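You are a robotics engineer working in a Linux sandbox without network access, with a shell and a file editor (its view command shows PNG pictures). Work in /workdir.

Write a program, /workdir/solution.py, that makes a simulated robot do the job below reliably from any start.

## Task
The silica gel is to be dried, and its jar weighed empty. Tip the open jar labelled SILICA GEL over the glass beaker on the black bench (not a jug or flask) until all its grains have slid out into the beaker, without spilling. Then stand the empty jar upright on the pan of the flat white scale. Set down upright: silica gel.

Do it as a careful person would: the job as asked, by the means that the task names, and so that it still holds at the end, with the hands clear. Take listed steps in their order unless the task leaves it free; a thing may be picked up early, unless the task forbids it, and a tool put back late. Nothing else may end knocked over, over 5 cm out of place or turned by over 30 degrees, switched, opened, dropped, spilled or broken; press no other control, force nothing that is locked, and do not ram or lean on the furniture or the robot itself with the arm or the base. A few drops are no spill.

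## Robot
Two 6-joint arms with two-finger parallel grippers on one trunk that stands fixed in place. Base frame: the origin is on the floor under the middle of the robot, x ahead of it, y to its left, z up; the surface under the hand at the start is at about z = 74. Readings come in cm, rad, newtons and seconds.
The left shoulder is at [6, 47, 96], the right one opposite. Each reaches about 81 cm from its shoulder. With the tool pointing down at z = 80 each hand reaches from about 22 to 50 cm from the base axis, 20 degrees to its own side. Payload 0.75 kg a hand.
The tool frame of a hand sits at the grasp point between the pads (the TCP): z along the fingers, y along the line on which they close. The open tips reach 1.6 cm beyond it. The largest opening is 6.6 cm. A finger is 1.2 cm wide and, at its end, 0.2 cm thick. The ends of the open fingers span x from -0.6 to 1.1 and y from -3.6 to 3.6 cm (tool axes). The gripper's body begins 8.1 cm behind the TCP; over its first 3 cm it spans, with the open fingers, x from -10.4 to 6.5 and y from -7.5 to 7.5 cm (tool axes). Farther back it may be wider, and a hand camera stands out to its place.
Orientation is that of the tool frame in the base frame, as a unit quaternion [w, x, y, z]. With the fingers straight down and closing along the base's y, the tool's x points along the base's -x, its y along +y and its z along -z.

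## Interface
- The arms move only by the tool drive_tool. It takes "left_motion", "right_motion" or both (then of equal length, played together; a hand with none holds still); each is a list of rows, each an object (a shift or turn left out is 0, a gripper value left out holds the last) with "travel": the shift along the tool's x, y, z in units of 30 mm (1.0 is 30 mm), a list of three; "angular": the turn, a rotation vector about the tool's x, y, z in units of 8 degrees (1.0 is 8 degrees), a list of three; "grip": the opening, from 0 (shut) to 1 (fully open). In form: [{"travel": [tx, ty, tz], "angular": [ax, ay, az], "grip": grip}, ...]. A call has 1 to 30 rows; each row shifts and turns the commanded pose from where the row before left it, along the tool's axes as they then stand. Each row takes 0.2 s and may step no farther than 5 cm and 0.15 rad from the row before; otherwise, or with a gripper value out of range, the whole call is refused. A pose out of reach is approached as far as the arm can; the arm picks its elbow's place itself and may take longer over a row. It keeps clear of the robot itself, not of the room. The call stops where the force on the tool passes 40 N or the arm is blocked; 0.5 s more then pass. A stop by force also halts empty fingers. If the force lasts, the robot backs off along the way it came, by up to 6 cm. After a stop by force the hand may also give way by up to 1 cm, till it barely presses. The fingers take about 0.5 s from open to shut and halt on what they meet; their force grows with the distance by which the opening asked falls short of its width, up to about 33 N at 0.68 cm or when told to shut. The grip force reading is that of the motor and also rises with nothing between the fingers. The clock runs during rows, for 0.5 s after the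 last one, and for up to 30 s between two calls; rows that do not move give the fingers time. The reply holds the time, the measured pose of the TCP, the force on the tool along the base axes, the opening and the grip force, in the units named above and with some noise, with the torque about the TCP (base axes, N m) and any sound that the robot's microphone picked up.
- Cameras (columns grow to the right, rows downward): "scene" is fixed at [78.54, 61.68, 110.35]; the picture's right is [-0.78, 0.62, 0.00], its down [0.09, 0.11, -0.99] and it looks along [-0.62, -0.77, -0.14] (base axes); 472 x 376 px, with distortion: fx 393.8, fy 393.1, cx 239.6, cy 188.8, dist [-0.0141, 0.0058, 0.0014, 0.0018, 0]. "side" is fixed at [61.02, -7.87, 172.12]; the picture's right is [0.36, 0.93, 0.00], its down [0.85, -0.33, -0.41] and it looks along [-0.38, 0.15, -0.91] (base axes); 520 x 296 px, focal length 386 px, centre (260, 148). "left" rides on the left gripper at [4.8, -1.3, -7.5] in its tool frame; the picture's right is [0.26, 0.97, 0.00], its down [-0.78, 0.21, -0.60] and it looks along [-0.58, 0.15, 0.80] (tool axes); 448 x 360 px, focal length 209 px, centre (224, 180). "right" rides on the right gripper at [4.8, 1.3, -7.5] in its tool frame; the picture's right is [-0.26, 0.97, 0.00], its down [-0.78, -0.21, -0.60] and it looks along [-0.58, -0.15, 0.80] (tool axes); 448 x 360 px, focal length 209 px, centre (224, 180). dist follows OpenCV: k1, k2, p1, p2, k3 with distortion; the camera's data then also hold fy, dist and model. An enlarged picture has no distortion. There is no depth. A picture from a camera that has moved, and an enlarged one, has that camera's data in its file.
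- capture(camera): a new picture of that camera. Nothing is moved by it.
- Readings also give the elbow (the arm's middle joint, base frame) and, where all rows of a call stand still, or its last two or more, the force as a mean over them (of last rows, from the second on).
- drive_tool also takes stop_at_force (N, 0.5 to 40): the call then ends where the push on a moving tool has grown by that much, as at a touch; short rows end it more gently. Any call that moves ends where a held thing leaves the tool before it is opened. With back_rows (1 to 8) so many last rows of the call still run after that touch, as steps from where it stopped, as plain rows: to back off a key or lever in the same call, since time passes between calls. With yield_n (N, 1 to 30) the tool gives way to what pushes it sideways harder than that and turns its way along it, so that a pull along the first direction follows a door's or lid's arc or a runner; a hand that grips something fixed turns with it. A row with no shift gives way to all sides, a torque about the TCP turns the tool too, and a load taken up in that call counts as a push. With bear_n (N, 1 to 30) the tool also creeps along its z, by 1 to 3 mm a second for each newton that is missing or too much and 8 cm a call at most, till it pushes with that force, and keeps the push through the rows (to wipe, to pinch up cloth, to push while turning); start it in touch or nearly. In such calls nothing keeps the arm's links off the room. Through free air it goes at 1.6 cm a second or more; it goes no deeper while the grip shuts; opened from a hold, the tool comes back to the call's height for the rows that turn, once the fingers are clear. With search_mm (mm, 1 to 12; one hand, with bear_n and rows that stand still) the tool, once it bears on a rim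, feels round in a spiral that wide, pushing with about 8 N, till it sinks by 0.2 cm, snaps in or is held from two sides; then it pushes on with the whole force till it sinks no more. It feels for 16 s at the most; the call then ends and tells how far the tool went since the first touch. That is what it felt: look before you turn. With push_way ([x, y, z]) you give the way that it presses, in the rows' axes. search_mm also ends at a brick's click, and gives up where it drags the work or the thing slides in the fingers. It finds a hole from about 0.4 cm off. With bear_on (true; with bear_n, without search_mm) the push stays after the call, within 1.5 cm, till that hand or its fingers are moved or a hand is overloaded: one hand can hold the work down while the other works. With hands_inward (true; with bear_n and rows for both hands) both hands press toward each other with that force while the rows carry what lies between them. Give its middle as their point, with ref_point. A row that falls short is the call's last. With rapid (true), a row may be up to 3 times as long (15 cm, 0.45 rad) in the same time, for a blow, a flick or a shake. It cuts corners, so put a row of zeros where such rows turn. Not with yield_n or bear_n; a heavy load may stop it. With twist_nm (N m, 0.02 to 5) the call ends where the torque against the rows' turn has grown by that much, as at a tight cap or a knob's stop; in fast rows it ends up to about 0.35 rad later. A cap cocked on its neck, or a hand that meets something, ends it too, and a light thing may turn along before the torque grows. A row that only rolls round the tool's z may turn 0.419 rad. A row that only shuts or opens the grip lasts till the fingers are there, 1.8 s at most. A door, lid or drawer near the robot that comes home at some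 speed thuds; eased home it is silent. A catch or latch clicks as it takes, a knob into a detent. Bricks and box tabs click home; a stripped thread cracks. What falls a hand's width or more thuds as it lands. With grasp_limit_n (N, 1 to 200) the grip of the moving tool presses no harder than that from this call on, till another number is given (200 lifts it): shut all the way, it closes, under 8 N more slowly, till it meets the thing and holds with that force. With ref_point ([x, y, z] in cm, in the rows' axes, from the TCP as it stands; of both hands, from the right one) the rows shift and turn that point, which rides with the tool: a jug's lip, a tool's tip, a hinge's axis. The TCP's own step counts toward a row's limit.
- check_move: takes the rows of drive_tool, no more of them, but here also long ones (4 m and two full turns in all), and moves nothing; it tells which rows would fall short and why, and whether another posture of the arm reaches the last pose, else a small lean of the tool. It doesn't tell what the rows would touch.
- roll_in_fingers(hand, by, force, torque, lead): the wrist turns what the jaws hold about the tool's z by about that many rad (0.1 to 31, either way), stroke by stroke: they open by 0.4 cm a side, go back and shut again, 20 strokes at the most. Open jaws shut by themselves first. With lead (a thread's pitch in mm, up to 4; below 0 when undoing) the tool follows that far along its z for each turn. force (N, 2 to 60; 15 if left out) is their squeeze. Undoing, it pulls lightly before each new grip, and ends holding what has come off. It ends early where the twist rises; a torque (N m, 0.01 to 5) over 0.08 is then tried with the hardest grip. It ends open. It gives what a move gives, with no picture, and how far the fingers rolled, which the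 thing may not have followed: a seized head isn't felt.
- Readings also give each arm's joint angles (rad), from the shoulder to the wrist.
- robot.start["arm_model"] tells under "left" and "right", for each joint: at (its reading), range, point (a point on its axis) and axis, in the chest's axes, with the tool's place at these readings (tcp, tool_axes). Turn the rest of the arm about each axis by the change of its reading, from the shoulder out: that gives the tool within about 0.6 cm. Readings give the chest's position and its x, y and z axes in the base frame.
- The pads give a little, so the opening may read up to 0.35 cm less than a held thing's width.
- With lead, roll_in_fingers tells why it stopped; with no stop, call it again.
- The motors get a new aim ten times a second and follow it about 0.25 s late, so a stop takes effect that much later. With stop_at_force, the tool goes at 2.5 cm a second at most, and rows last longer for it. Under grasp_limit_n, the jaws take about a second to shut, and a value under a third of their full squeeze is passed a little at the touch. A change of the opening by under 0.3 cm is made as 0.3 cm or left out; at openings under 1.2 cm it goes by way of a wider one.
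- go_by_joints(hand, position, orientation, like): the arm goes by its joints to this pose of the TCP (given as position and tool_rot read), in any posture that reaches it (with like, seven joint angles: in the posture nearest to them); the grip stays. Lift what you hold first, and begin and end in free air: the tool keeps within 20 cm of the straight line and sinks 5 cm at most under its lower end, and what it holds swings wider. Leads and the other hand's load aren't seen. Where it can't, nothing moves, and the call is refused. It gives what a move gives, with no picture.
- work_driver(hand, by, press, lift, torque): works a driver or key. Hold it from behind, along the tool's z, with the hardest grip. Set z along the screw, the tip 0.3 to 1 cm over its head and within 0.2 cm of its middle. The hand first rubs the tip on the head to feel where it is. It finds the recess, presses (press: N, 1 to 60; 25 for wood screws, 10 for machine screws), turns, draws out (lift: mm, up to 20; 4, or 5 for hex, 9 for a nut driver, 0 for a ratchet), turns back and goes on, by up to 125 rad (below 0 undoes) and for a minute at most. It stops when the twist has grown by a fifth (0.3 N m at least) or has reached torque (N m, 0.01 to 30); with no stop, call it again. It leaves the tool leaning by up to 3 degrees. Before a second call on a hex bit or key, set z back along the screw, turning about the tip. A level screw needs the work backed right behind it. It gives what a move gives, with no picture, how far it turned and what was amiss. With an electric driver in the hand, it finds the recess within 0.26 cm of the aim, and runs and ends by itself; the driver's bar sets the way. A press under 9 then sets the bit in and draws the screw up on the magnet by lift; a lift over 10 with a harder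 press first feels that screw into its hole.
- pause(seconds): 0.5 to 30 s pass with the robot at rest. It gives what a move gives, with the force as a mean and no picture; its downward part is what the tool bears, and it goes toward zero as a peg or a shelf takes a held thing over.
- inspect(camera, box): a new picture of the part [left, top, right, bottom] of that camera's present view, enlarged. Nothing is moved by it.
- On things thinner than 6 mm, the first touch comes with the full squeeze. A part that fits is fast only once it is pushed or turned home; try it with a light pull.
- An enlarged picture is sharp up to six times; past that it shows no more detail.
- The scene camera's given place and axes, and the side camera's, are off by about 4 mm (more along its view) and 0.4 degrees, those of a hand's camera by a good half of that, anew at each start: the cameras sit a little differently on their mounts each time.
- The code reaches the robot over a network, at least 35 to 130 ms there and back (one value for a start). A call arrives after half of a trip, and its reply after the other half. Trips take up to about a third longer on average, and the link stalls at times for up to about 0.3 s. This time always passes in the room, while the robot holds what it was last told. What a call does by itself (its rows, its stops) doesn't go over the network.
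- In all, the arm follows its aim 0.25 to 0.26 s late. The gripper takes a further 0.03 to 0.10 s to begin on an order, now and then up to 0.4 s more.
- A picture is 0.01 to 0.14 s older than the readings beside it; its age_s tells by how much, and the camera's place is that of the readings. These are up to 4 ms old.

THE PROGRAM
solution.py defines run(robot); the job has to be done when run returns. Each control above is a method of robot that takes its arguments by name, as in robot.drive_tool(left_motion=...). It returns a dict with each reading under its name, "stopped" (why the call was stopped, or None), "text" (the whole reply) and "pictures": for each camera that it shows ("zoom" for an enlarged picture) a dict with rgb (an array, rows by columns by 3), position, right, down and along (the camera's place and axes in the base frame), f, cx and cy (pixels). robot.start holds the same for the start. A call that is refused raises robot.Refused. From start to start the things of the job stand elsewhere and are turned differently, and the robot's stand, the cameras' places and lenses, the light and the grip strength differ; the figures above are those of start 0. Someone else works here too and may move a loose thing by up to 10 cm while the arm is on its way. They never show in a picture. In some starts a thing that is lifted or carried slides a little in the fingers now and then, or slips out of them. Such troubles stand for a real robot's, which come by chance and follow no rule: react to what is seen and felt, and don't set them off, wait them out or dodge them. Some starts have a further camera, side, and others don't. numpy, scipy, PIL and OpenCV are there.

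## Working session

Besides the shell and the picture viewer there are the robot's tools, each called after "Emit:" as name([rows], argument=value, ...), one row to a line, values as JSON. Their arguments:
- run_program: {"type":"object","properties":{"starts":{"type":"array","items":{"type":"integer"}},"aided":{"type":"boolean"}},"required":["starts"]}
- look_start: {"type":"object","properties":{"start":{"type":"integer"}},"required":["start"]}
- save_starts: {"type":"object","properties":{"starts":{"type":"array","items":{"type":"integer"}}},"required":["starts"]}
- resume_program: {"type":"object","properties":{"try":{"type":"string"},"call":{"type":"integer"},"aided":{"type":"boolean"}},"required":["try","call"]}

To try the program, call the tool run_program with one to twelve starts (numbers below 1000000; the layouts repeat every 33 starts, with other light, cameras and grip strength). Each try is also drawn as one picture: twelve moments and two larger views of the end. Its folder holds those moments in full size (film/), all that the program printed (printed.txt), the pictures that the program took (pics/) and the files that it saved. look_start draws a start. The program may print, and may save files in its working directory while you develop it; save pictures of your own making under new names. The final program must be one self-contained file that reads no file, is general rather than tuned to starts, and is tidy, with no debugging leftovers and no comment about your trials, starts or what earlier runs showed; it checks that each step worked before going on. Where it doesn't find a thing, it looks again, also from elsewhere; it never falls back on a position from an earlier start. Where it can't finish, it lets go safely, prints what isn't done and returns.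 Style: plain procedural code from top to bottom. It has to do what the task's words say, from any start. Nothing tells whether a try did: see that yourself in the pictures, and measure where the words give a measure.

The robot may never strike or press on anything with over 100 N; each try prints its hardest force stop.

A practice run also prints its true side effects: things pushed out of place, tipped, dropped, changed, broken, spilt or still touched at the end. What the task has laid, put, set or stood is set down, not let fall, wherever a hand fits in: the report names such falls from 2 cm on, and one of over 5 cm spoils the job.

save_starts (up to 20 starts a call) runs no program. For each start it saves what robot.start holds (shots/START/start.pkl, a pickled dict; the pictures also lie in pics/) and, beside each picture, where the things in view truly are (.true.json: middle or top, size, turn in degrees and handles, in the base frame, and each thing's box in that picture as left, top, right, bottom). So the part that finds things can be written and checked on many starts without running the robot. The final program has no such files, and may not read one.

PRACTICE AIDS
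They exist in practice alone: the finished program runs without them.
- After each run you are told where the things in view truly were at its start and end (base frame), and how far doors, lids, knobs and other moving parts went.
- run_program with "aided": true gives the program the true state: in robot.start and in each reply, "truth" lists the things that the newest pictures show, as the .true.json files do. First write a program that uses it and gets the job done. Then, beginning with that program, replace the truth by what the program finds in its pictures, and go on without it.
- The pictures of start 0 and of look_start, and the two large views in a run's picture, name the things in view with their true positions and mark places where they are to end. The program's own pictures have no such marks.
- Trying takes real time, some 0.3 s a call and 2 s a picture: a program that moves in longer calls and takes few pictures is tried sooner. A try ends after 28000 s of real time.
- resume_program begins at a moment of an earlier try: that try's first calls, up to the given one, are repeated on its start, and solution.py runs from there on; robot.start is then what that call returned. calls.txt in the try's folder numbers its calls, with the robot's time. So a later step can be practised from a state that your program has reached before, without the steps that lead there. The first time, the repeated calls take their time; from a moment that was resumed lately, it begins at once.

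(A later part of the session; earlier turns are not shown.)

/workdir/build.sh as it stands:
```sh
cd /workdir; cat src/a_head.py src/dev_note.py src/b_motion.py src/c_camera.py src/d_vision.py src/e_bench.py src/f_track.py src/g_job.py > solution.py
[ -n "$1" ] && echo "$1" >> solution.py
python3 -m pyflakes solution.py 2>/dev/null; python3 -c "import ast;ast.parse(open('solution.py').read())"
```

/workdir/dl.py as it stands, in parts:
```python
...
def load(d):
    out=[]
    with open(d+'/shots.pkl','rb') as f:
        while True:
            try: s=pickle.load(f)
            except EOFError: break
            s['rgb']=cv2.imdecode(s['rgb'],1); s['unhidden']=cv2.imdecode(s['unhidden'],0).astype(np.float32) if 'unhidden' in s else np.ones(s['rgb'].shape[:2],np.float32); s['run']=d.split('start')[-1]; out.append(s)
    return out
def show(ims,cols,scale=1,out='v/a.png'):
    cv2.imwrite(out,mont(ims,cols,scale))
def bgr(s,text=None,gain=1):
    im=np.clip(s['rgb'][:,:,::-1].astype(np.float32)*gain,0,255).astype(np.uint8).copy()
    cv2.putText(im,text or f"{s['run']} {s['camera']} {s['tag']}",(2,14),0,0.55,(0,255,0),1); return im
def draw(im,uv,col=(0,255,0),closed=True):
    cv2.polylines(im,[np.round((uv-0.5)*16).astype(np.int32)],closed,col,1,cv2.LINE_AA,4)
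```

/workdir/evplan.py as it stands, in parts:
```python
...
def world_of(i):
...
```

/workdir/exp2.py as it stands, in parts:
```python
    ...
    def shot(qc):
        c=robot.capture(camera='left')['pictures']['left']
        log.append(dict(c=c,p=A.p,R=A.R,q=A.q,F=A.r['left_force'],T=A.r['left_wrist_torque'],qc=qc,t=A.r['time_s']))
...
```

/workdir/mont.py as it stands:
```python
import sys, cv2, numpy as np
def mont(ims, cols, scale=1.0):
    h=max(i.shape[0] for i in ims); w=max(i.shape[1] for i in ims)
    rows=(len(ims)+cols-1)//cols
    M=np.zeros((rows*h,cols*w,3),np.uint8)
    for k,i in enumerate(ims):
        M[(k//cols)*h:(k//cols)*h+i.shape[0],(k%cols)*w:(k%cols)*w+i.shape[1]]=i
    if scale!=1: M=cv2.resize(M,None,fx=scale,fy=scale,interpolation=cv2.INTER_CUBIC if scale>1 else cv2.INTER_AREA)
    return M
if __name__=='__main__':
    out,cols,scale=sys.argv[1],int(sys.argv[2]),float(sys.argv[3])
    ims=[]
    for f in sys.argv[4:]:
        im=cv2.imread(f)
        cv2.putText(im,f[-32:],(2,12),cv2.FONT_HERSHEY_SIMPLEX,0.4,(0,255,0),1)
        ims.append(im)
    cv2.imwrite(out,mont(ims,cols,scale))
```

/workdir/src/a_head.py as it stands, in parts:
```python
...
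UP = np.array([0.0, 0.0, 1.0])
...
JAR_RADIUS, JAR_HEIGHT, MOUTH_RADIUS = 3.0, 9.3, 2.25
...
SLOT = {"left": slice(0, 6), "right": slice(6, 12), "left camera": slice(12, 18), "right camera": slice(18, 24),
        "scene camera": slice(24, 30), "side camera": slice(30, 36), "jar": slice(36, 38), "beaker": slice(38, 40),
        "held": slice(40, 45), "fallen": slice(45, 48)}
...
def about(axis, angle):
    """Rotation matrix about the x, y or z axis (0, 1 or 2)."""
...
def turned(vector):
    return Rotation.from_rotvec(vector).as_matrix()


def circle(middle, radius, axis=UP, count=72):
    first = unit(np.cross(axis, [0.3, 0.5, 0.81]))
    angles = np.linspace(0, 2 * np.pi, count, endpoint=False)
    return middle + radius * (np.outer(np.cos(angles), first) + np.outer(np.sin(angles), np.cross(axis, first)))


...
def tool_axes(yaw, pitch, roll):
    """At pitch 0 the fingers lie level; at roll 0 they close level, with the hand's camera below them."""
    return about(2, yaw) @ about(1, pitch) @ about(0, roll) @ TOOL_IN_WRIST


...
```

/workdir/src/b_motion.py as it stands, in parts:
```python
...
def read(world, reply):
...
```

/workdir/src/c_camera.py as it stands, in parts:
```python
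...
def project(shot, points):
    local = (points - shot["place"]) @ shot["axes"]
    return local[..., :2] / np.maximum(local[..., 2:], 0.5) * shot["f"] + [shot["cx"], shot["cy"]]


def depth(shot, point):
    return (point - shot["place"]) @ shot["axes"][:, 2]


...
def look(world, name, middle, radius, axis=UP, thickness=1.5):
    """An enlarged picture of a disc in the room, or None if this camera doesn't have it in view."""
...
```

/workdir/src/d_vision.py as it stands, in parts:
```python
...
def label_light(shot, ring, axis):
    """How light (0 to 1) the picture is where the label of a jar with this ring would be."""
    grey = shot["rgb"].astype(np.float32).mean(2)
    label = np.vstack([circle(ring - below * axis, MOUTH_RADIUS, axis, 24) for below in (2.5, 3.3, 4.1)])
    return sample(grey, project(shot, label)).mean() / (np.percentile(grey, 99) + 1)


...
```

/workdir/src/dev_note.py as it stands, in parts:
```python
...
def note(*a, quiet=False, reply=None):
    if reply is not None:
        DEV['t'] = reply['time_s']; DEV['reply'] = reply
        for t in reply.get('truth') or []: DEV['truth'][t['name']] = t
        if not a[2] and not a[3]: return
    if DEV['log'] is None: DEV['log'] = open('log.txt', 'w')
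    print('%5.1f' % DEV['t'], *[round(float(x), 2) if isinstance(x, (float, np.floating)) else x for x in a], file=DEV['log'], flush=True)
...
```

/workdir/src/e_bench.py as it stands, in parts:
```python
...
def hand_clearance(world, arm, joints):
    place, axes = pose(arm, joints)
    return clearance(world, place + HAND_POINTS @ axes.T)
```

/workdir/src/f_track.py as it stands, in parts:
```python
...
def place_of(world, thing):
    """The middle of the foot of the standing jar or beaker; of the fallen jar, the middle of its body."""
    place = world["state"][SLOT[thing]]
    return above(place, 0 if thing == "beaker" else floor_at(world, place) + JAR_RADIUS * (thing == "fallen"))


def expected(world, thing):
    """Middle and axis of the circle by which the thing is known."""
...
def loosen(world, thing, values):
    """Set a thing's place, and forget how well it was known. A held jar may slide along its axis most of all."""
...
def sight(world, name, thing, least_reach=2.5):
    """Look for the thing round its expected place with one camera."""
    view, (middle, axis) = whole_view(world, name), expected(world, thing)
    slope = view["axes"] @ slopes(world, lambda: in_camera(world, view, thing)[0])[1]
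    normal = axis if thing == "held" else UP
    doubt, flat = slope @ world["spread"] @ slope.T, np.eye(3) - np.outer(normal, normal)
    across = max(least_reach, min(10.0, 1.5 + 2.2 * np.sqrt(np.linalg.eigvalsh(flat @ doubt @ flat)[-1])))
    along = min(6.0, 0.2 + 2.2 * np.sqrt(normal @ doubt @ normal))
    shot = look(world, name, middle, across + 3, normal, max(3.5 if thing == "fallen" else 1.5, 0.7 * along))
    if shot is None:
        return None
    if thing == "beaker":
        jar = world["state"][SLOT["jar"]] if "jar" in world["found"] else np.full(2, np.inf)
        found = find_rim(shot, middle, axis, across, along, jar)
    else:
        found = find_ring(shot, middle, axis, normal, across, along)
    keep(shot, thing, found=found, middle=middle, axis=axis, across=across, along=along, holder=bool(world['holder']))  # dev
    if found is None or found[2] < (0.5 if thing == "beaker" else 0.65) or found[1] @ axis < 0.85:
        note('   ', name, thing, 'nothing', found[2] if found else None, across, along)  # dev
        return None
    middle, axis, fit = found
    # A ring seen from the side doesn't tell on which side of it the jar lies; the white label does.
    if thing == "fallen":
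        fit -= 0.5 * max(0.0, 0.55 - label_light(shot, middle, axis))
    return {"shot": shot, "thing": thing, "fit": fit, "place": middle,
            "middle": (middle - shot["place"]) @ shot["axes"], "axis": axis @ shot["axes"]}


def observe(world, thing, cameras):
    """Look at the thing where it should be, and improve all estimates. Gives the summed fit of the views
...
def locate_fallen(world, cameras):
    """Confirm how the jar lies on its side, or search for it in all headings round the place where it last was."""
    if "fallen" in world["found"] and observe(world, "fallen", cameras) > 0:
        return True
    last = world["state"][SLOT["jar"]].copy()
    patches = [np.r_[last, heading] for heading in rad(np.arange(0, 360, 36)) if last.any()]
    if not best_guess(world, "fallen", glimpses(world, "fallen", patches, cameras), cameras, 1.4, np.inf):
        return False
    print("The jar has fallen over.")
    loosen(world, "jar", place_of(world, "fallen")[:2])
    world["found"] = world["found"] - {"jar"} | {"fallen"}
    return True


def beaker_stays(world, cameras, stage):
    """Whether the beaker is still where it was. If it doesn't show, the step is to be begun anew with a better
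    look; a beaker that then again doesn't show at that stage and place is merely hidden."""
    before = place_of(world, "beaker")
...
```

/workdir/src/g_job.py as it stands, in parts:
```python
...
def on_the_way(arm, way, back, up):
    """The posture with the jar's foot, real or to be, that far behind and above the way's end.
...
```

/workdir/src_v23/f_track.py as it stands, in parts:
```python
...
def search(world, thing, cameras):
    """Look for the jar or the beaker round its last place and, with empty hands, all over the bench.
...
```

```bash
cd /workdir; cat dl.py; grep -h LAY runs/028_*/log.txt runs/029_*/log.txt; grep -l LAY runs/028_*/log.txt runs/029_*/log.txt
cat > t12.py <<'E'
from evplan import *
from dl import *
import re,sys
np.set_printoptions(precision=2,suppress=True,linewidth=200)
ims=[]
for f in sorted(glob.glob('runs/02[89]_*/log.txt')):
    m=re.search(r'LAY \[.*?\] (\S+)',open(f).read())
    if not m: continue
    run=f[:-8]; h=float(m.group(1))
    S=[s for s in load(run) if s['tag']=='fallen']; seen=set()
    t0=S[0]['t']
    for s in S:
        key=(s['camera'],round(s['t']))
        if key in seen or s['across']<10 or s['t']!=t0: continue
        seen.add(key)
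        t=s['truth']['silica gel jar']; a=M.about(2,np.radians(h))[:,0]; c=np.array(t['centre'])-0.25*a; ring=c+3.3*a
        out=[M.label_light(s,ring,sg*a) for sg in (1,-1)]
        im=bgr(s,f"{run[5:]} {s['camera']}")
        for sg in (1,-1):
            P=np.vstack([M.circle(ring-sg*d*a,2.2,a,24) for d in (2.5,4.1)]); uv=M.project(s,P)
            draw(im,uv,(0,255,0) if sg>0 else (0,0,255))
        uv=M.project(s,ring); r=int(9*s['f']/M.depth(s,ring)); x,y=uv.astype(int)
        im=cv2.copyMakeBorder(im,r,r,r,r,cv2.BORDER_CONSTANT)[max(y,0):y+2*r,max(x,0):x+2*r]
        print(run,key,h,np.array(out)); ims.append(cv2.resize(im,(280,280),interpolation=cv2.INTER_AREA))
show(ims,6)
E
python3 t12.py
```

```text
import pickle,glob,cv2,numpy as np
from mont import mont
def load(d):
    out=[]
    with open(d+'/shots.pkl','rb') as f:
        while True:
            try: s=pickle.load(f)
            except EOFError: break
            s['rgb']=cv2.imdecode(s['rgb'],1); s['unhidden']=cv2.imdecode(s['unhidden'],0).astype(np.float32) if 'unhidden' in s else np.ones(s['rgb'].shape[:2],np.float32); s['run']=d.split('start')[-1]; out.append(s)
    return out
def show(ims,cols,scale=1,out='v/a.png'):
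    cv2.imwrite(out,mont(ims,cols,scale))
def bgr(s,text=None,gain=1):
    im=np.clip(s['rgb'][:,:,::-1].astype(np.float32)*gain,0,255).astype(np.uint8).copy()
    cv2.putText(im,text or f"{s['run']} {s['camera']} {s['tag']}",(2,14),0,0.55,(0,255,0),1); return im
def draw(im,uv,col=(0,255,0),closed=True):
    cv2.polylines(im,[np.round((uv-0.5)*16).astype(np.int32)],closed,col,1,cv2.LINE_AA,4)
 43.3 CANNOT LAY
 41.4 LAY [39.96 -8.24] 258.77
 37.6 LAY [40.62  0.2 ] 196.49
 34.5 LAY [41.96  7.24] 32.12
 37.9 LAY [43.92 -8.53] 245.41
 38.3 LAY [39.96 -5.33] 190.82
 42.7 LAY [45.06  6.73] 199.12
 40.3 LAY [40.36  3.5 ] 250.77
runs/028_start132014/log.txt
runs/028_start145571/log.txt
runs/028_start177240/log.txt
runs/028_start181743/log.txt
runs/029_start136549/log.txt
runs/029_start145571/log.txt
runs/029_start172713/log.txt
runs/029_start31/log.txt
runs/028_start145571 ('scene', 66) 258.77 [0.59 0.81]
runs/028_start145571 ('right', 66) 258.77 [0.72 0.61]
runs/028_start145571 ('left', 66) 258.77 [0.64 0.47]
runs/028_start177240 ('side', 60) 196.49 [0.94 0.23]
runs/028_start177240 ('scene', 60) 196.49 [0.77 0.25]
runs/028_start177240 ('right', 60) 196.49 [0.85 0.24]
runs/028_start177240 ('left', 60) 196.49 [0.85 0.21]
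runs/028_start181743 ('scene', 55) 32.12 [0.62 0.3 ]
runs/028_start181743 ('right', 55) 32.12 [0.54 0.25]
runs/028_start181743 ('left', 55) 32.12 [0.81 0.18]
runs/029_start136549 ('scene', 62) 245.41 [0.62 0.5 ]
runs/029_start136549 ('right', 62) 245.41 [0.72 0.45]
runs/029_start136549 ('left', 62) 245.41 [0.65 0.28]
runs/029_start145571 ('scene', 62) 190.82 [0.55 0.3 ]
runs/029_start145571 ('right', 62) 190.82 [0.72 0.29]
runs/029_start145571 ('left', 62) 190.82 [0.57 0.19]
runs/029_start172713 ('side', 69) 199.12 [0.72 0.17]
runs/029_start172713 ('scene', 69) 199.12 [0.42 0.32]
runs/029_start172713 ('right', 69) 199.12 [0.49 0.29]
runs/029_start172713 ('left', 69) 199.12 [0.78 0.25]
runs/029_start31 ('side', 65) 250.77 [0.77 0.15]
runs/029_start31 ('scene', 65) 250.77 [0.53 0.3 ]
runs/029_start31 ('right', 65) 250.77 [0.64 0.27]
runs/029_start31 ('left', 65) 250.77 [0.73 0.32]
```

View /workdir/v/a.png

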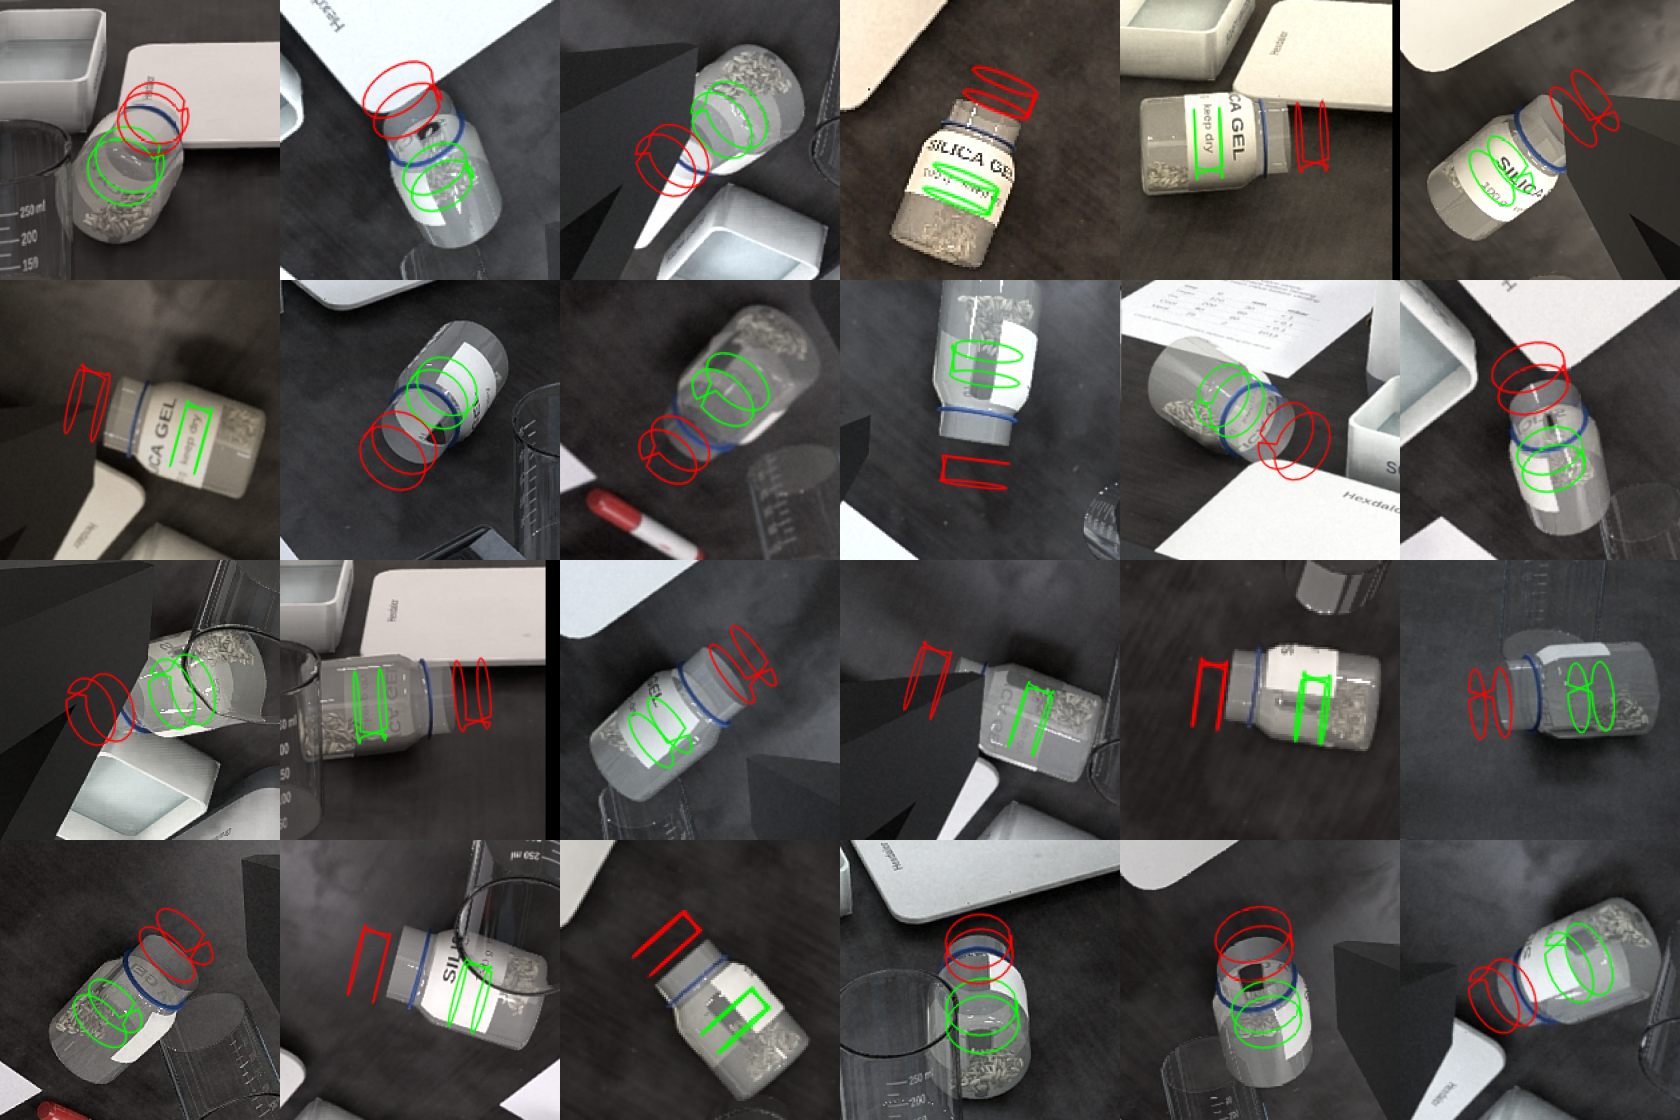

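```bash
cd /workdir; cat ed.py; cp -r src src_v29
python3 - <<'E'
from ed import *
import inspect,ed
s=open('src/f_track.py').read()
old='''    # A ring seen from the side doesn't tell on which side of it the jar lies; the white label does.
    if thing == "fallen":
        fit -= 0.5 * max(0.0, 0.55 - label_light(shot, middle, axis))
'''
assert old in s
s=s.replace(old,'')
old='''    print("The jar has fallen over.")
'''
new='''    print("The jar has fallen over.")
    # The ring doesn't tell on which side of it the jar lies; the white label does.
    (ring, axis), heading = expected(world, "fallen"), world["state"][SLOT["fallen"]][2]
    shots = [shot for shot in (look(world, name, ring, 7, UP, JAR_RADIUS) for name in cameras) if shot]
    note('  label', [(shot['camera'], round(label_light(shot, ring, axis), 2), round(label_light(shot, ring, -axis), 2)) for shot in shots])  # dev
    if sum(label_light(shot, ring, -axis) - label_light(shot, ring, axis) for shot in shots) > 0:
        loosen(world, "fallen", np.r_[(2 * ring - place_of(world, "fallen"))[:2], heading + np.pi])
        observe(world, "fallen", cameras)
'''
assert old in s
s=s.replace(old,new)
open('src/f_track.py','w').write(s)
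E
cat > t13.py <<'E'
from evplan import *
np.set_printoptions(precision=2,suppress=True,linewidth=200)
rad=np.radians; UP=M.UP
w,th=world_of(172713%33)
w['state'][38:40]=[42.42,17.52]
for st in ([44.17,8.45,201.4],[44.9,7.6,199]):
  w['state'][45:48]=[st[0],st[1],rad(st[2])]
  place,axis=M.place_of(w,'fallen'),M.expected(w,'fallen')[1]
  for arm in w['arms'].values():
    for pitch in (14,20,26,33):
      row=[]
      for roll in (-20,-15,-10,0,10,15,20):
        axes=M.turned(rad(roll)*axis)@M.tool_axes(np.arctan2(-axis[1],-axis[0]),np.pi/2-rad(pitch),np.pi)
        way={"thing":"fallen","arm":arm,"place":place,"axis":axis,"axes":axes}
        path=[M.on_the_way(arm,way,*p) for p in M.WAY_IN]
        if any(q is None for q in path): row.append('  -  '); continue
        row.append('%5.2f'%min(M.hand_clearance(w,arm,q) for q in path))
      print(st,arm['hand'],pitch,*row)
E
sh build.sh; python3 t13.py
```

```text
def sub(path, old, new):
    s=open(path).read(); assert s.count(old)==1,(path,old,s.count(old)); open(path,'w').write(s.replace(old,new))
def between(path, a, b, new):
    s=open(path).read(); i=s.index(a); j=s.index(b,i) if b else len(s); open(path,'w').write(s[:i]+new+s[j:])
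[44.17, 8.45, 201.4] left 14 -0.10  0.18  0.00  0.00  0.00  0.00 -0.10
[44.17, 8.45, 201.4] left 20 -0.13  0.16  0.00  0.00  0.00  0.00 -0.13
[44.17, 8.45, 201.4] left 26 -0.13  0.15  0.00  0.00  0.00  0.00 -0.13
[44.17, 8.45, 201.4] left 33 -0.12  0.17  0.20  0.00  0.00  0.00 -0.12
[44.17, 8.45, 201.4] right 14   -     -     -     -     -     -     -  
[44.17, 8.45, 201.4] right 20 -0.13  0.16   -     -     -     -     -  
[44.17, 8.45, 201.4] right 26 -0.13  0.15  0.00   -     -     -     -  
[44.17, 8.45, 201.4] right 33 -0.12  0.17  0.20  0.00   -     -     -  
[44.9, 7.6, 199] left 14   -    0.18  0.49  0.00  0.00  0.00 -0.10
[44.9, 7.6, 199] left 20 -0.13  0.16  0.46  0.00  0.00  0.00 -0.13
[44.9, 7.6, 199] left 26 -0.13  0.15  0.46  0.00  0.00  0.00 -0.13
[44.9, 7.6, 199] left 33 -0.12  0.17  0.47  0.11  0.00  0.00 -0.12
[44.9, 7.6, 199] right 14 -0.10   -     -     -     -     -     -  
[44.9, 7.6, 199] right 20 -0.13  0.16   -     -     -     -     -  
[44.9, 7.6, 199] right 26 -0.13  0.15  0.46   -     -     -     -  
[44.9, 7.6, 199] right 33 -0.12  0.17  0.47  0.11   -     -     -  
```

```bash
cd /workdir; rm -rf /tmp/scen; mkdir /tmp/scen; sh build.sh "DEV['fake']=[{'topple':('lay',(-3,3,-40)),'hide':['side']},{'topple':('lay',(-3,-3,20)),'hide':['side']},{'topple':('lay',(-4,0,-20))},{'topple':('lay',(-2,-3,40))},{'topple':('lay',(0,0,0))}]"; tail -2 solution.py | cut -c1-200
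```

```text
              % (obstacle, "" if world["pours"] else "not ", "" if world["empty"] and on_pan(world) else "not "))
DEV['fake']=[{'topple':('lay',(-3,3,-40)),'hide':['side']},{'topple':('lay',(-3,-3,20)),'hide':['side']},{'topple':('lay',(-4,0,-20))},{'topple':('lay',(-2,-3,40))},{'topple':('lay',(0,0,0))}]
```

Emit:
run_program(starts=[145571,154626,168185,141052,181743], aided=true)

```text
start 145571: the program ran to its end; ended at 283 s after 387 calls; force stops 0; side effects: none; picture: runs/030_start145571/film.png
truly, at the start (base frame, cm): silica gel jar middle [43.2, -8.2, 78.6], turned 121.0 degrees; lab beaker middle [45.7, 2.5, 78.7], turned -157.0 degrees; bench scale pan top [32.3, -22.0, 75.8], turned -90.0 degrees; bench scale middle [30.5, -22.0, 74.9], turned -90.0 degrees; bench scale tare button middle [21.9, -27.5, 75.9], slid to -0.0 (shut 0.0, open 0.2); soapy water tray middle [47.8, -25.0, 76.1], turned -90.0 degrees; lab thermometer middle [21.0, 25.0, 74.5], turned -90.0 degrees; slit foam collar middle [66.5, -23.7, 90.7]; foam pad middle [66.2, -23.4, 88.2]; ultrasonic cleaner lid middle [66.2, -24.6, 86.7], turned to -0.0 degrees (shut 0.0, open 100.0); ultrasonic cleaner start key middle [65.4, -14.3, 81.5], slid to -0.0 (shut 0.0, open 0.2); marker pen middle [55.5, 17.5, 74.9], turned -82.0 degrees
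truly, at the end (base frame, cm): silica gel jar middle [33.2, -21.3, 80.4], turned -156.0 degrees; lab beaker middle [45.7, 2.5, 78.7], turned -157.0 degrees; bench scale pan top [32.3, -22.0, 75.8], turned -90.0 degrees; front organiser lid middle [59.7, 42.7, 89.6], turned to -0.0 degrees (shut 0.0, open 100.0); lid middle [49.0, 51.0, 82.9], turned -90.0 degrees; bench scale tare button middle [21.9, -27.5, 75.9], slid to -0.0 (shut 0.0, open 0.2); bench scale middle [30.5, -22.0, 74.9], turned -90.0 degrees; measuring jug middle [54.0, -50.0, 81.2], turned -70.0 degrees; soapy water tray middle [47.8, -25.0, 76.1], turned -90.0 degrees; lab thermometer middle [21.0, 25.0, 74.5], turned -90.0 degrees; slit foam collar middle [66.5, -23.7, 90.7]; second organiser lid middle [65.4, 42.7, 89.6], turned to -0.0 degrees (shut 0.0, open 100.0); silica sand jar middle [49.0, 51.0, 78.6], turned -90.0 degrees; foam pad middle [66.2, -23.4, 88.2]; ultrasonic cleaner lid middle [66.2, -24.6, 86.7], turned to -0.0 degrees (shut 0.0, open 100.0); water jug middle [28.5, -69.5, 84.5], turned -140.0 degrees
truly, parts that move: bench scale tare button slides from 0 (shut) to 2 (open) mm: -0 at the start, -0 to -0 on the way, -0 at the end; ultrasonic cleaner lid turns from 0 (shut) to 100 (open) degrees: -0 at the start, -0 to -0 on the way, -0 at the end; ultrasonic cleaner start key slides from 0 (shut) to 2 (open) mm: -0 at the start, -0 to -0 on the way, -0 at the end; front organiser lid turns from 0 (shut) to 100 (open) degrees: -0 at the start, -0 to -0 on the way, -0 at the end; second organiser lid turns from 0 (shut) to 100 (open) degrees: -0 at the start, -0 to -0 on the way, -0 at the end; third organiser lid turns from 0 (shut) to 100 (open) degrees: -0 at the start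, -0 to -0 on the way, -0 at the end; spare valve knob turns from 0 (shut) to 180 (open) degrees: -0 at the start, -0 to -0 on the way, -0 at the end
SCENARIO {'topple': ('lay', (0, 0, 0))}
The jar has fallen over.
Done: the gel is poured and the jar stands on the scale.

start 154626: the program ran to its end; ended at 220 s after 297 calls; force stops 0; side effects: none; picture: runs/030_start154626/film.png
truly, at the start (base frame, cm): silica gel jar middle [48.7, -4.8, 78.6], turned 146.0 degrees; lab beaker middle [44.3, 29.3, 78.7], turned -54.0 degrees; bench scale pan top [32.3, -17.0, 75.8], turned -90.0 degrees; bench scale middle [30.5, -17.0, 74.9], turned -90.0 degrees; lab thermometer middle [21.0, 30.0, 74.5], turned -90.0 degrees; bench scale tare button middle [21.9, -22.5, 75.9], slid to -0.0 (shut 0.0, open 0.2); marker pen middle [55.5, 22.5, 74.9], turned -82.0 degrees; soapy water tray middle [47.8, -20.0, 76.1], turned -90.0 degrees; slit foam collar middle [66.5, -18.7, 90.7]
truly, at the end (base frame, cm): silica gel jar middle [32.5, -17.1, 80.4], turned 127.0 degrees; lab beaker middle [44.3, 29.3, 78.7], turned -54.0 degrees; bench scale pan top [32.3, -17.0, 75.8], turned -90.0 degrees; front organiser lid middle [59.7, 47.7, 89.6], turned to -0.0 degrees (shut 0.0, open 100.0); measuring jug middle [54.0, -45.0, 81.2], turned -70.0 degrees; bench scale tare button middle [21.9, -22.5, 75.9], slid to -0.0 (shut 0.0, open 0.2); lab thermometer middle [21.0, 30.0, 74.5], turned -90.0 degrees; lid middle [49.0, 56.0, 82.9], turned -90.0 degrees; bench scale middle [30.5, -17.0, 74.9], turned -90.0 degrees; water jug middle [28.5, -64.5, 84.5], turned -140.0 degrees; soapy water tray middle [47.8, -20.0, 76.1], turned -90.0 degrees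; second organiser lid middle [65.4, 47.7, 89.6], turned to -0.0 degrees (shut 0.0, open 100.0); slit foam collar middle [66.5, -18.7, 90.7]; silica sand jar middle [49.0, 56.0, 78.6], turned -90.0 degrees; foam pad middle [66.2, -18.4, 88.2]; ultrasonic cleaner lid middle [66.2, -19.6, 86.7], turned to -0.0 degrees (shut 0.0, open 100.0)
truly, parts that move: bench scale tare button slides from 0 (shut) to 2 (open) mm: -0 at the start, -0 to -0 on the way, -0 at the end; front organiser lid turns from 0 (shut) to 100 (open) degrees: -0 at the start, -0 to -0 on the way, -0 at the end; second organiser lid turns from 0 (shut) to 100 (open) degrees: -0 at the start, -0 to -0 on the way, -0 at the end; ultrasonic cleaner lid turns from 0 (shut) to 100 (open) degrees: -0 at the start, -0 to -0 on the way, -0 at the end; third organiser lid turns from 0 (shut) to 100 (open) degrees: -0 at the start, -0 to -0 on the way, -0 at the end; ultrasonic cleaner start key slides from 0 (shut) to 2 (open) mm: -0 at the start, -0 to -0 on the way, -0 at the end; spare valve knob turns from 0 (shut) to 180 (open) degrees: -0 at the start, -0 to -0 on the way, -0 at the end; rear organiser lid turns from 0 (shut) to 100 (open) degrees: -0 at the start, -0 to -0 on the way, -0 at the end
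SCENARIO {'topple': ('lay', (-3, 3, -40)), 'hide': ['side']}
The jar has fallen over.
Done: the gel is poured and the jar stands on the scale.

start 168185: the program ran to its end; ended at 308 s after 476 calls; force stops 0; side effects: none; picture: runs/030_start168185/film.png
truly, at the start (base frame, cm): silica gel jar middle [46.2, 1.3, 78.6], turned -50.0 degrees; lab beaker middle [44.6, 17.4, 78.7], turned 172.0 degrees; bench scale pan top [32.3, -17.0, 75.8], turned -90.0 degrees; bench scale middle [30.5, -17.0, 74.9], turned -90.0 degrees; bench scale tare button middle [21.9, -22.5, 75.9], slid to -0.0 (shut 0.0, open 0.2); lab thermometer middle [21.0, 30.0, 74.5], turned -90.0 degrees; soapy water tray middle [47.8, -20.0, 76.1], turned -90.0 degrees; marker pen middle [55.5, 22.5, 74.9], turned -82.0 degrees; slit foam collar middle [66.5, -18.7, 90.7]; foam pad middle [66.2, -18.4, 88.2]
truly, at the end (base frame, cm): silica gel jar middle [32.5, -17.0, 80.4], turned -107.0 degrees; lab beaker middle [44.6, 17.4, 78.7], turned 172.0 degrees; bench scale pan top [32.3, -17.0, 75.8], turned -90.0 degrees; front organiser lid middle [59.7, 47.7, 89.6], turned to -0.0 degrees (shut 0.0, open 100.0); measuring jug middle [54.0, -45.0, 81.2], turned -70.0 degrees; bench scale tare button middle [21.9, -22.5, 75.9], slid to -0.0 (shut 0.0, open 0.2); lab thermometer middle [21.0, 30.0, 74.5], turned -90.0 degrees; bench scale middle [30.5, -17.0, 74.9], turned -90.0 degrees; lid middle [49.0, 56.0, 82.9], turned -90.0 degrees; water jug middle [28.5, -64.5, 84.5], turned -140.0 degrees; soapy water tray middle [47.8, -20.0, 76.1], turned -90.0 degrees; second organiser lid middle [65.4, 47.7, 89.6], turned to -0.0 degrees (shut 0.0, open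 100.0); slit foam collar middle [66.5, -18.7, 90.7]; foam pad middle [66.2, -18.4, 88.2]; silica sand jar middle [49.0, 56.0, 78.6], turned -90.0 degrees; ultrasonic cleaner lid middle [66.2, -19.6, 86.7], turned to -0.0 degrees (shut 0.0, open 100.0)
truly, parts that move: bench scale tare button slides from 0 (shut) to 2 (open) mm: -0 at the start, -0 to -0 on the way, -0 at the end; front organiser lid turns from 0 (shut) to 100 (open) degrees: -0 at the start, -0 to -0 on the way, -0 at the end; second organiser lid turns from 0 (shut) to 100 (open) degrees: -0 at the start, -0 to -0 on the way, -0 at the end; ultrasonic cleaner lid turns from 0 (shut) to 100 (open) degrees: -0 at the start, -0 to -0 on the way, -0 at the end; ultrasonic cleaner start key slides from 0 (shut) to 2 (open) mm: -0 at the start, -0 to -0 on the way, -0 at the end; spare valve knob turns from 0 (shut) to 180 (open) degrees: -0 at the start, -0 to -0 on the way, -0 at the end; third organiser lid turns from 0 (shut) to 100 (open) degrees: -0 at the start, -0 to -0 on the way, -0 at the end; rear organiser lid turns from 0 (shut) to 100 (open) degrees: -0 at the start, -0 to -0 on the way, -0 at the end
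SCENARIO {'topple': ('lay', (-4, 0, -20))}
The jar has slipped out of the fingers.
The jar has fallen over.
Done: the gel is poured and the jar stands on the scale.

start 141052: the program ran to its end; ended at 128 s after 145 calls; force stops 0; side effects: none; picture: runs/030_start141052/film.png
truly, at the start (base frame, cm): silica gel jar middle [53.6, -9.2, 78.6], turned 88.0 degrees; lab beaker middle [50.6, 5.1, 78.7], turned 90.0 degrees; bench scale pan top [37.3, -22.0, 75.8], turned -90.0 degrees; bench scale tare button middle [26.9, -27.5, 75.9], slid to -0.0 (shut 0.0, open 0.2); bench scale middle [35.5, -22.0, 74.9], turned -90.0 degrees; soapy water tray middle [52.8, -25.0, 76.1], turned -90.0 degrees; lab thermometer middle [26.0, 25.0, 74.5], turned -90.0 degrees; slit foam collar middle [71.5, -23.6, 90.7]; foam pad middle [71.2, -23.4, 88.2]; ultrasonic cleaner lid middle [71.2, -24.6, 86.7], turned to -0.0 degrees (shut 0.0, open 100.0); measuring jug middle [59.0, -50.0, 81.2], turned -70.0 degrees
truly, at the end (base frame, cm): silica gel jar middle [38.4, -20.9, 80.4], turned 122.0 degrees; lab beaker middle [50.6, 5.1, 78.7], turned 90.0 degrees; bench scale pan top [37.3, -22.0, 75.8], turned -90.0 degrees; bench scale tare button middle [26.9, -27.5, 75.9], slid to -0.0 (shut 0.0, open 0.2); bench scale middle [35.5, -22.0, 74.9], turned -90.0 degrees; lab thermometer middle [26.0, 25.0, 74.5], turned -90.0 degrees; lid middle [54.0, 51.0, 82.9], turned -90.0 degrees; front organiser lid middle [64.7, 42.7, 89.6], turned to -0.0 degrees (shut 0.0, open 100.0); soapy water tray middle [52.8, -25.0, 76.1], turned -90.0 degrees; silica sand jar middle [54.0, 51.0, 78.6], turned -90.0 degrees; measuring jug middle [59.0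, -50.0, 81.2], turned -70.0 degrees; second organiser lid middle [70.4, 42.7, 89.6], turned to -0.0 degrees (shut 0.0, open 100.0); water jug middle [33.5, -69.5, 84.5], turned -140.0 degrees; slit foam collar middle [71.5, -23.6, 90.7]
truly, parts that move: bench scale tare button slides from 0 (shut) to 2 (open) mm: -0 at the start, -0 to -0 on the way, -0 at the end; ultrasonic cleaner lid turns from 0 (shut) to 100 (open) degrees: -0 at the start, -0 to -0 on the way, -0 at the end; front organiser lid turns from 0 (shut) to 100 (open) degrees: -0 at the start, -0 to -0 on the way, -0 at the end; second organiser lid turns from 0 (shut) to 100 (open) degrees: -0 at the start, -0 to -0 on the way, -0 at the end; ultrasonic cleaner start key slides from 0 (shut) to 2 (open) mm: -0 at the start, -0 to -0 on the way, -0 at the end; spare valve knob turns from 0 (shut) to 180 (open) degrees: -0 at the start, -0 to -0 on the way, -0 at the end
SCENARIO {'topple': ('lay', (-3, -3, 20)), 'hide': ['side']}
Done: the gel is poured and the jar stands on the scale.

start 181743: the program ran to its end; ended at 243 s after 370 calls; force stops 0; side effects: none; picture: runs/030_start181743/film.png
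truly, at the start (base frame, cm): silica gel jar middle [45.4, 5.4, 78.6], turned 103.0 degrees; lab beaker middle [43.4, 23.0, 78.7], turned 24.0 degrees; bench scale pan top [32.3, -17.0, 75.8], turned -90.0 degrees; bench scale middle [30.5, -17.0, 74.9], turned -90.0 degrees; bench scale tare button middle [21.9, -22.5, 75.9], slid to -0.0 (shut 0.0, open 0.2); lab thermometer middle [21.0, 30.0, 74.5], turned -90.0 degrees; soapy water tray middle [47.8, -20.0, 76.1], turned -90.0 degrees; marker pen middle [55.5, 22.5, 74.9], turned -82.0 degrees; slit foam collar middle [66.5, -18.7, 90.7]; foam pad middle [66.2, -18.4, 88.2]
truly, at the end (base frame, cm): silica gel jar middle [32.6, -17.1, 80.4], turned 67.0 degrees; lab beaker middle [43.4, 23.0, 78.7], turned 24.0 degrees; bench scale pan top [32.3, -17.0, 75.8], turned -90.0 degrees; front organiser lid middle [59.7, 47.7, 89.6], turned to -0.0 degrees (shut 0.0, open 100.0); measuring jug middle [54.0, -45.0, 81.2], turned -70.0 degrees; bench scale tare button middle [21.9, -22.5, 75.9], slid to -0.0 (shut 0.0, open 0.2); lid middle [49.0, 56.0, 82.9], turned -90.0 degrees; lab thermometer middle [21.0, 30.0, 74.5], turned -90.0 degrees; bench scale middle [30.5, -17.0, 74.9], turned -90.0 degrees; water jug middle [28.5, -64.5, 84.5], turned -140.0 degrees; second organiser lid middle [65.4, 47.7, 89.6], turned to -0.0 degrees (shut 0.0, open 100.0); soapy water tray middle [47.8, -20.0, 76.1], turned -90.0 degrees; silica sand jar middle [49.0, 56.0, 78.6], turned -90.0 degrees; slit foam collar middle [66.5, -18.7, 90.7]; foam pad middle [66.2, -18.4, 88.2]; ultrasonic cleaner lid middle [66.2, -19.6, 86.7], turned to -0.0 degrees (shut 0.0, open 100.0)
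truly, parts that move: bench scale tare button slides from 0 (shut) to 2 (open) mm: -0 at the start, -0 to -0 on the way, -0 at the end; front organiser lid turns from 0 (shut) to 100 (open) degrees: -0 at the start, -0 to -0 on the way, -0 at the end; second organiser lid turns from 0 (shut) to 100 (open) degrees: -0 at the start, -0 to -0 on the way, -0 at the end; ultrasonic cleaner lid turns from 0 (shut) to 100 (open) degrees: -0 at the start, -0 to -0 on the way, -0 at the end; third organiser lid turns from 0 (shut) to 100 (open) degrees: -0 at the start, -0 to -0 on the way, -0 at the end; ultrasonic cleaner start key slides from 0 (shut) to 2 (open) mm: -0 at the start, -0 to -0 on the way, -0 at the end; spare valve knob turns from 0 (shut) to 180 (open) degrees: -0 at the start, -0 to -0 on the way, -0 at the end; rear organiser lid turns from 0 (shut) to 100 (open) degrees: -0 at the start, -0 to -0 on the way, -0 at the end
SCENARIO {'topple': ('lay', (-2, -3, 40))}
The jar has fallen over.
Done: the gel is poured and the jar stands on the scale.
```

```bash
cd /workdir; grep -h -E "LAY|label|fallen grip" runs/030_*/log.txt | cut -c1-200; cat endshow.py; python3 endshow.py 'runs/030_*'
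```

```text
 40.8 CANNOT LAY
 41.7 LAY [43.15 -8.43] 241.08
 68.4   label [('side', np.float32(0.78), np.float32(0.47)), ('scene', np.float32(0.51), np.float32(0.66)), ('right', np.float32(0.74), np.float32(0.53)), ('left', np.float32(0.63), np.float32(0.45))]
158.0 fallen grip right [42.73 -8.27 77.  ] [-0.51 -0.86  0.  ] [-0.9  -0.   -0.44] 2.42 {'name': 'silica gel jar', 'centre': [42.6, -8.0, 77.0], 'size': [6.0, 6.0, 9.3], 'yaw': -27.0, 'tilt': 90, 'fo
 38.4 LAY [46.09 -2.2 ] 89.17
 60.3   label [('scene', np.float32(0.66), np.float32(0.26)), ('right', np.float32(0.7), np.float32(0.33)), ('left', np.float32(0.73), np.float32(0.25))]
112.8 fallen grip left [46.46 -1.8  77.  ] [-0.03  1.    0.  ] [-0.9  -0.   -0.44] 2.18 {'name': 'silica gel jar', 'centre': [45.8, -1.3, 77.0], 'size': [6.0, 6.0, 9.3], 'yaw': -1.0, 'tilt': 90, 'foot
 69.0 LAY [42.4   2.04] 139.0
 92.5   label [('side', np.float32(0.94), np.float32(0.28)), ('scene', np.float32(0.67), np.float32(0.28)), ('right', np.float32(0.79), np.float32(0.27)), ('left', np.float32(0.78), np.float32(0.37))]
168.4 fallen grip left [42.42  2.23 77.  ] [-0.77  0.64  0.  ] [-0.9  -0.   -0.44] 2.42 {'name': 'silica gel jar', 'centre': [42.2, 1.8, 77.0], 'size': [6.0, 6.0, 9.3], 'yaw': 50.0, 'tilt': 90, 'foot_
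 36.8 LAY [43.05  2.45] 169.75
 57.3   label [('side', np.float32(0.2), np.float32(0.85)), ('scene', np.float32(0.22), np.float32(0.61)), ('right', np.float32(0.35), np.float32(0.82)), ('left', np.float32(0.35), np.float32(0.62))]
129.4 fallen grip left [42.48  2.69 77.  ] [-0.98  0.18  0.  ] [-0.9  -0.   -0.44] 2.42 {'name': 'silica gel jar', 'centre': [42.8, 2.6, 76.9], 'size': [6.0, 6.0, 9.3], 'yaw': -101.0, 'tilt': 91, 'foo
from dl import *
import sys
ims=[]
for d in sorted(glob.glob(sys.argv[1])):
    S=load(d); P=[s for s in S if s['tag']=='pour']; E=[s for s in S if s['tag']=='end']
    for s in P[-2:-1]+E[:2]:
        im=cv2.resize(bgr(s,' ',1.15),(260,200)); cv2.putText(im,s['run'],(2,14),0,0.5,(0,255,0),1); ims.append(im)
show(ims,6)
```

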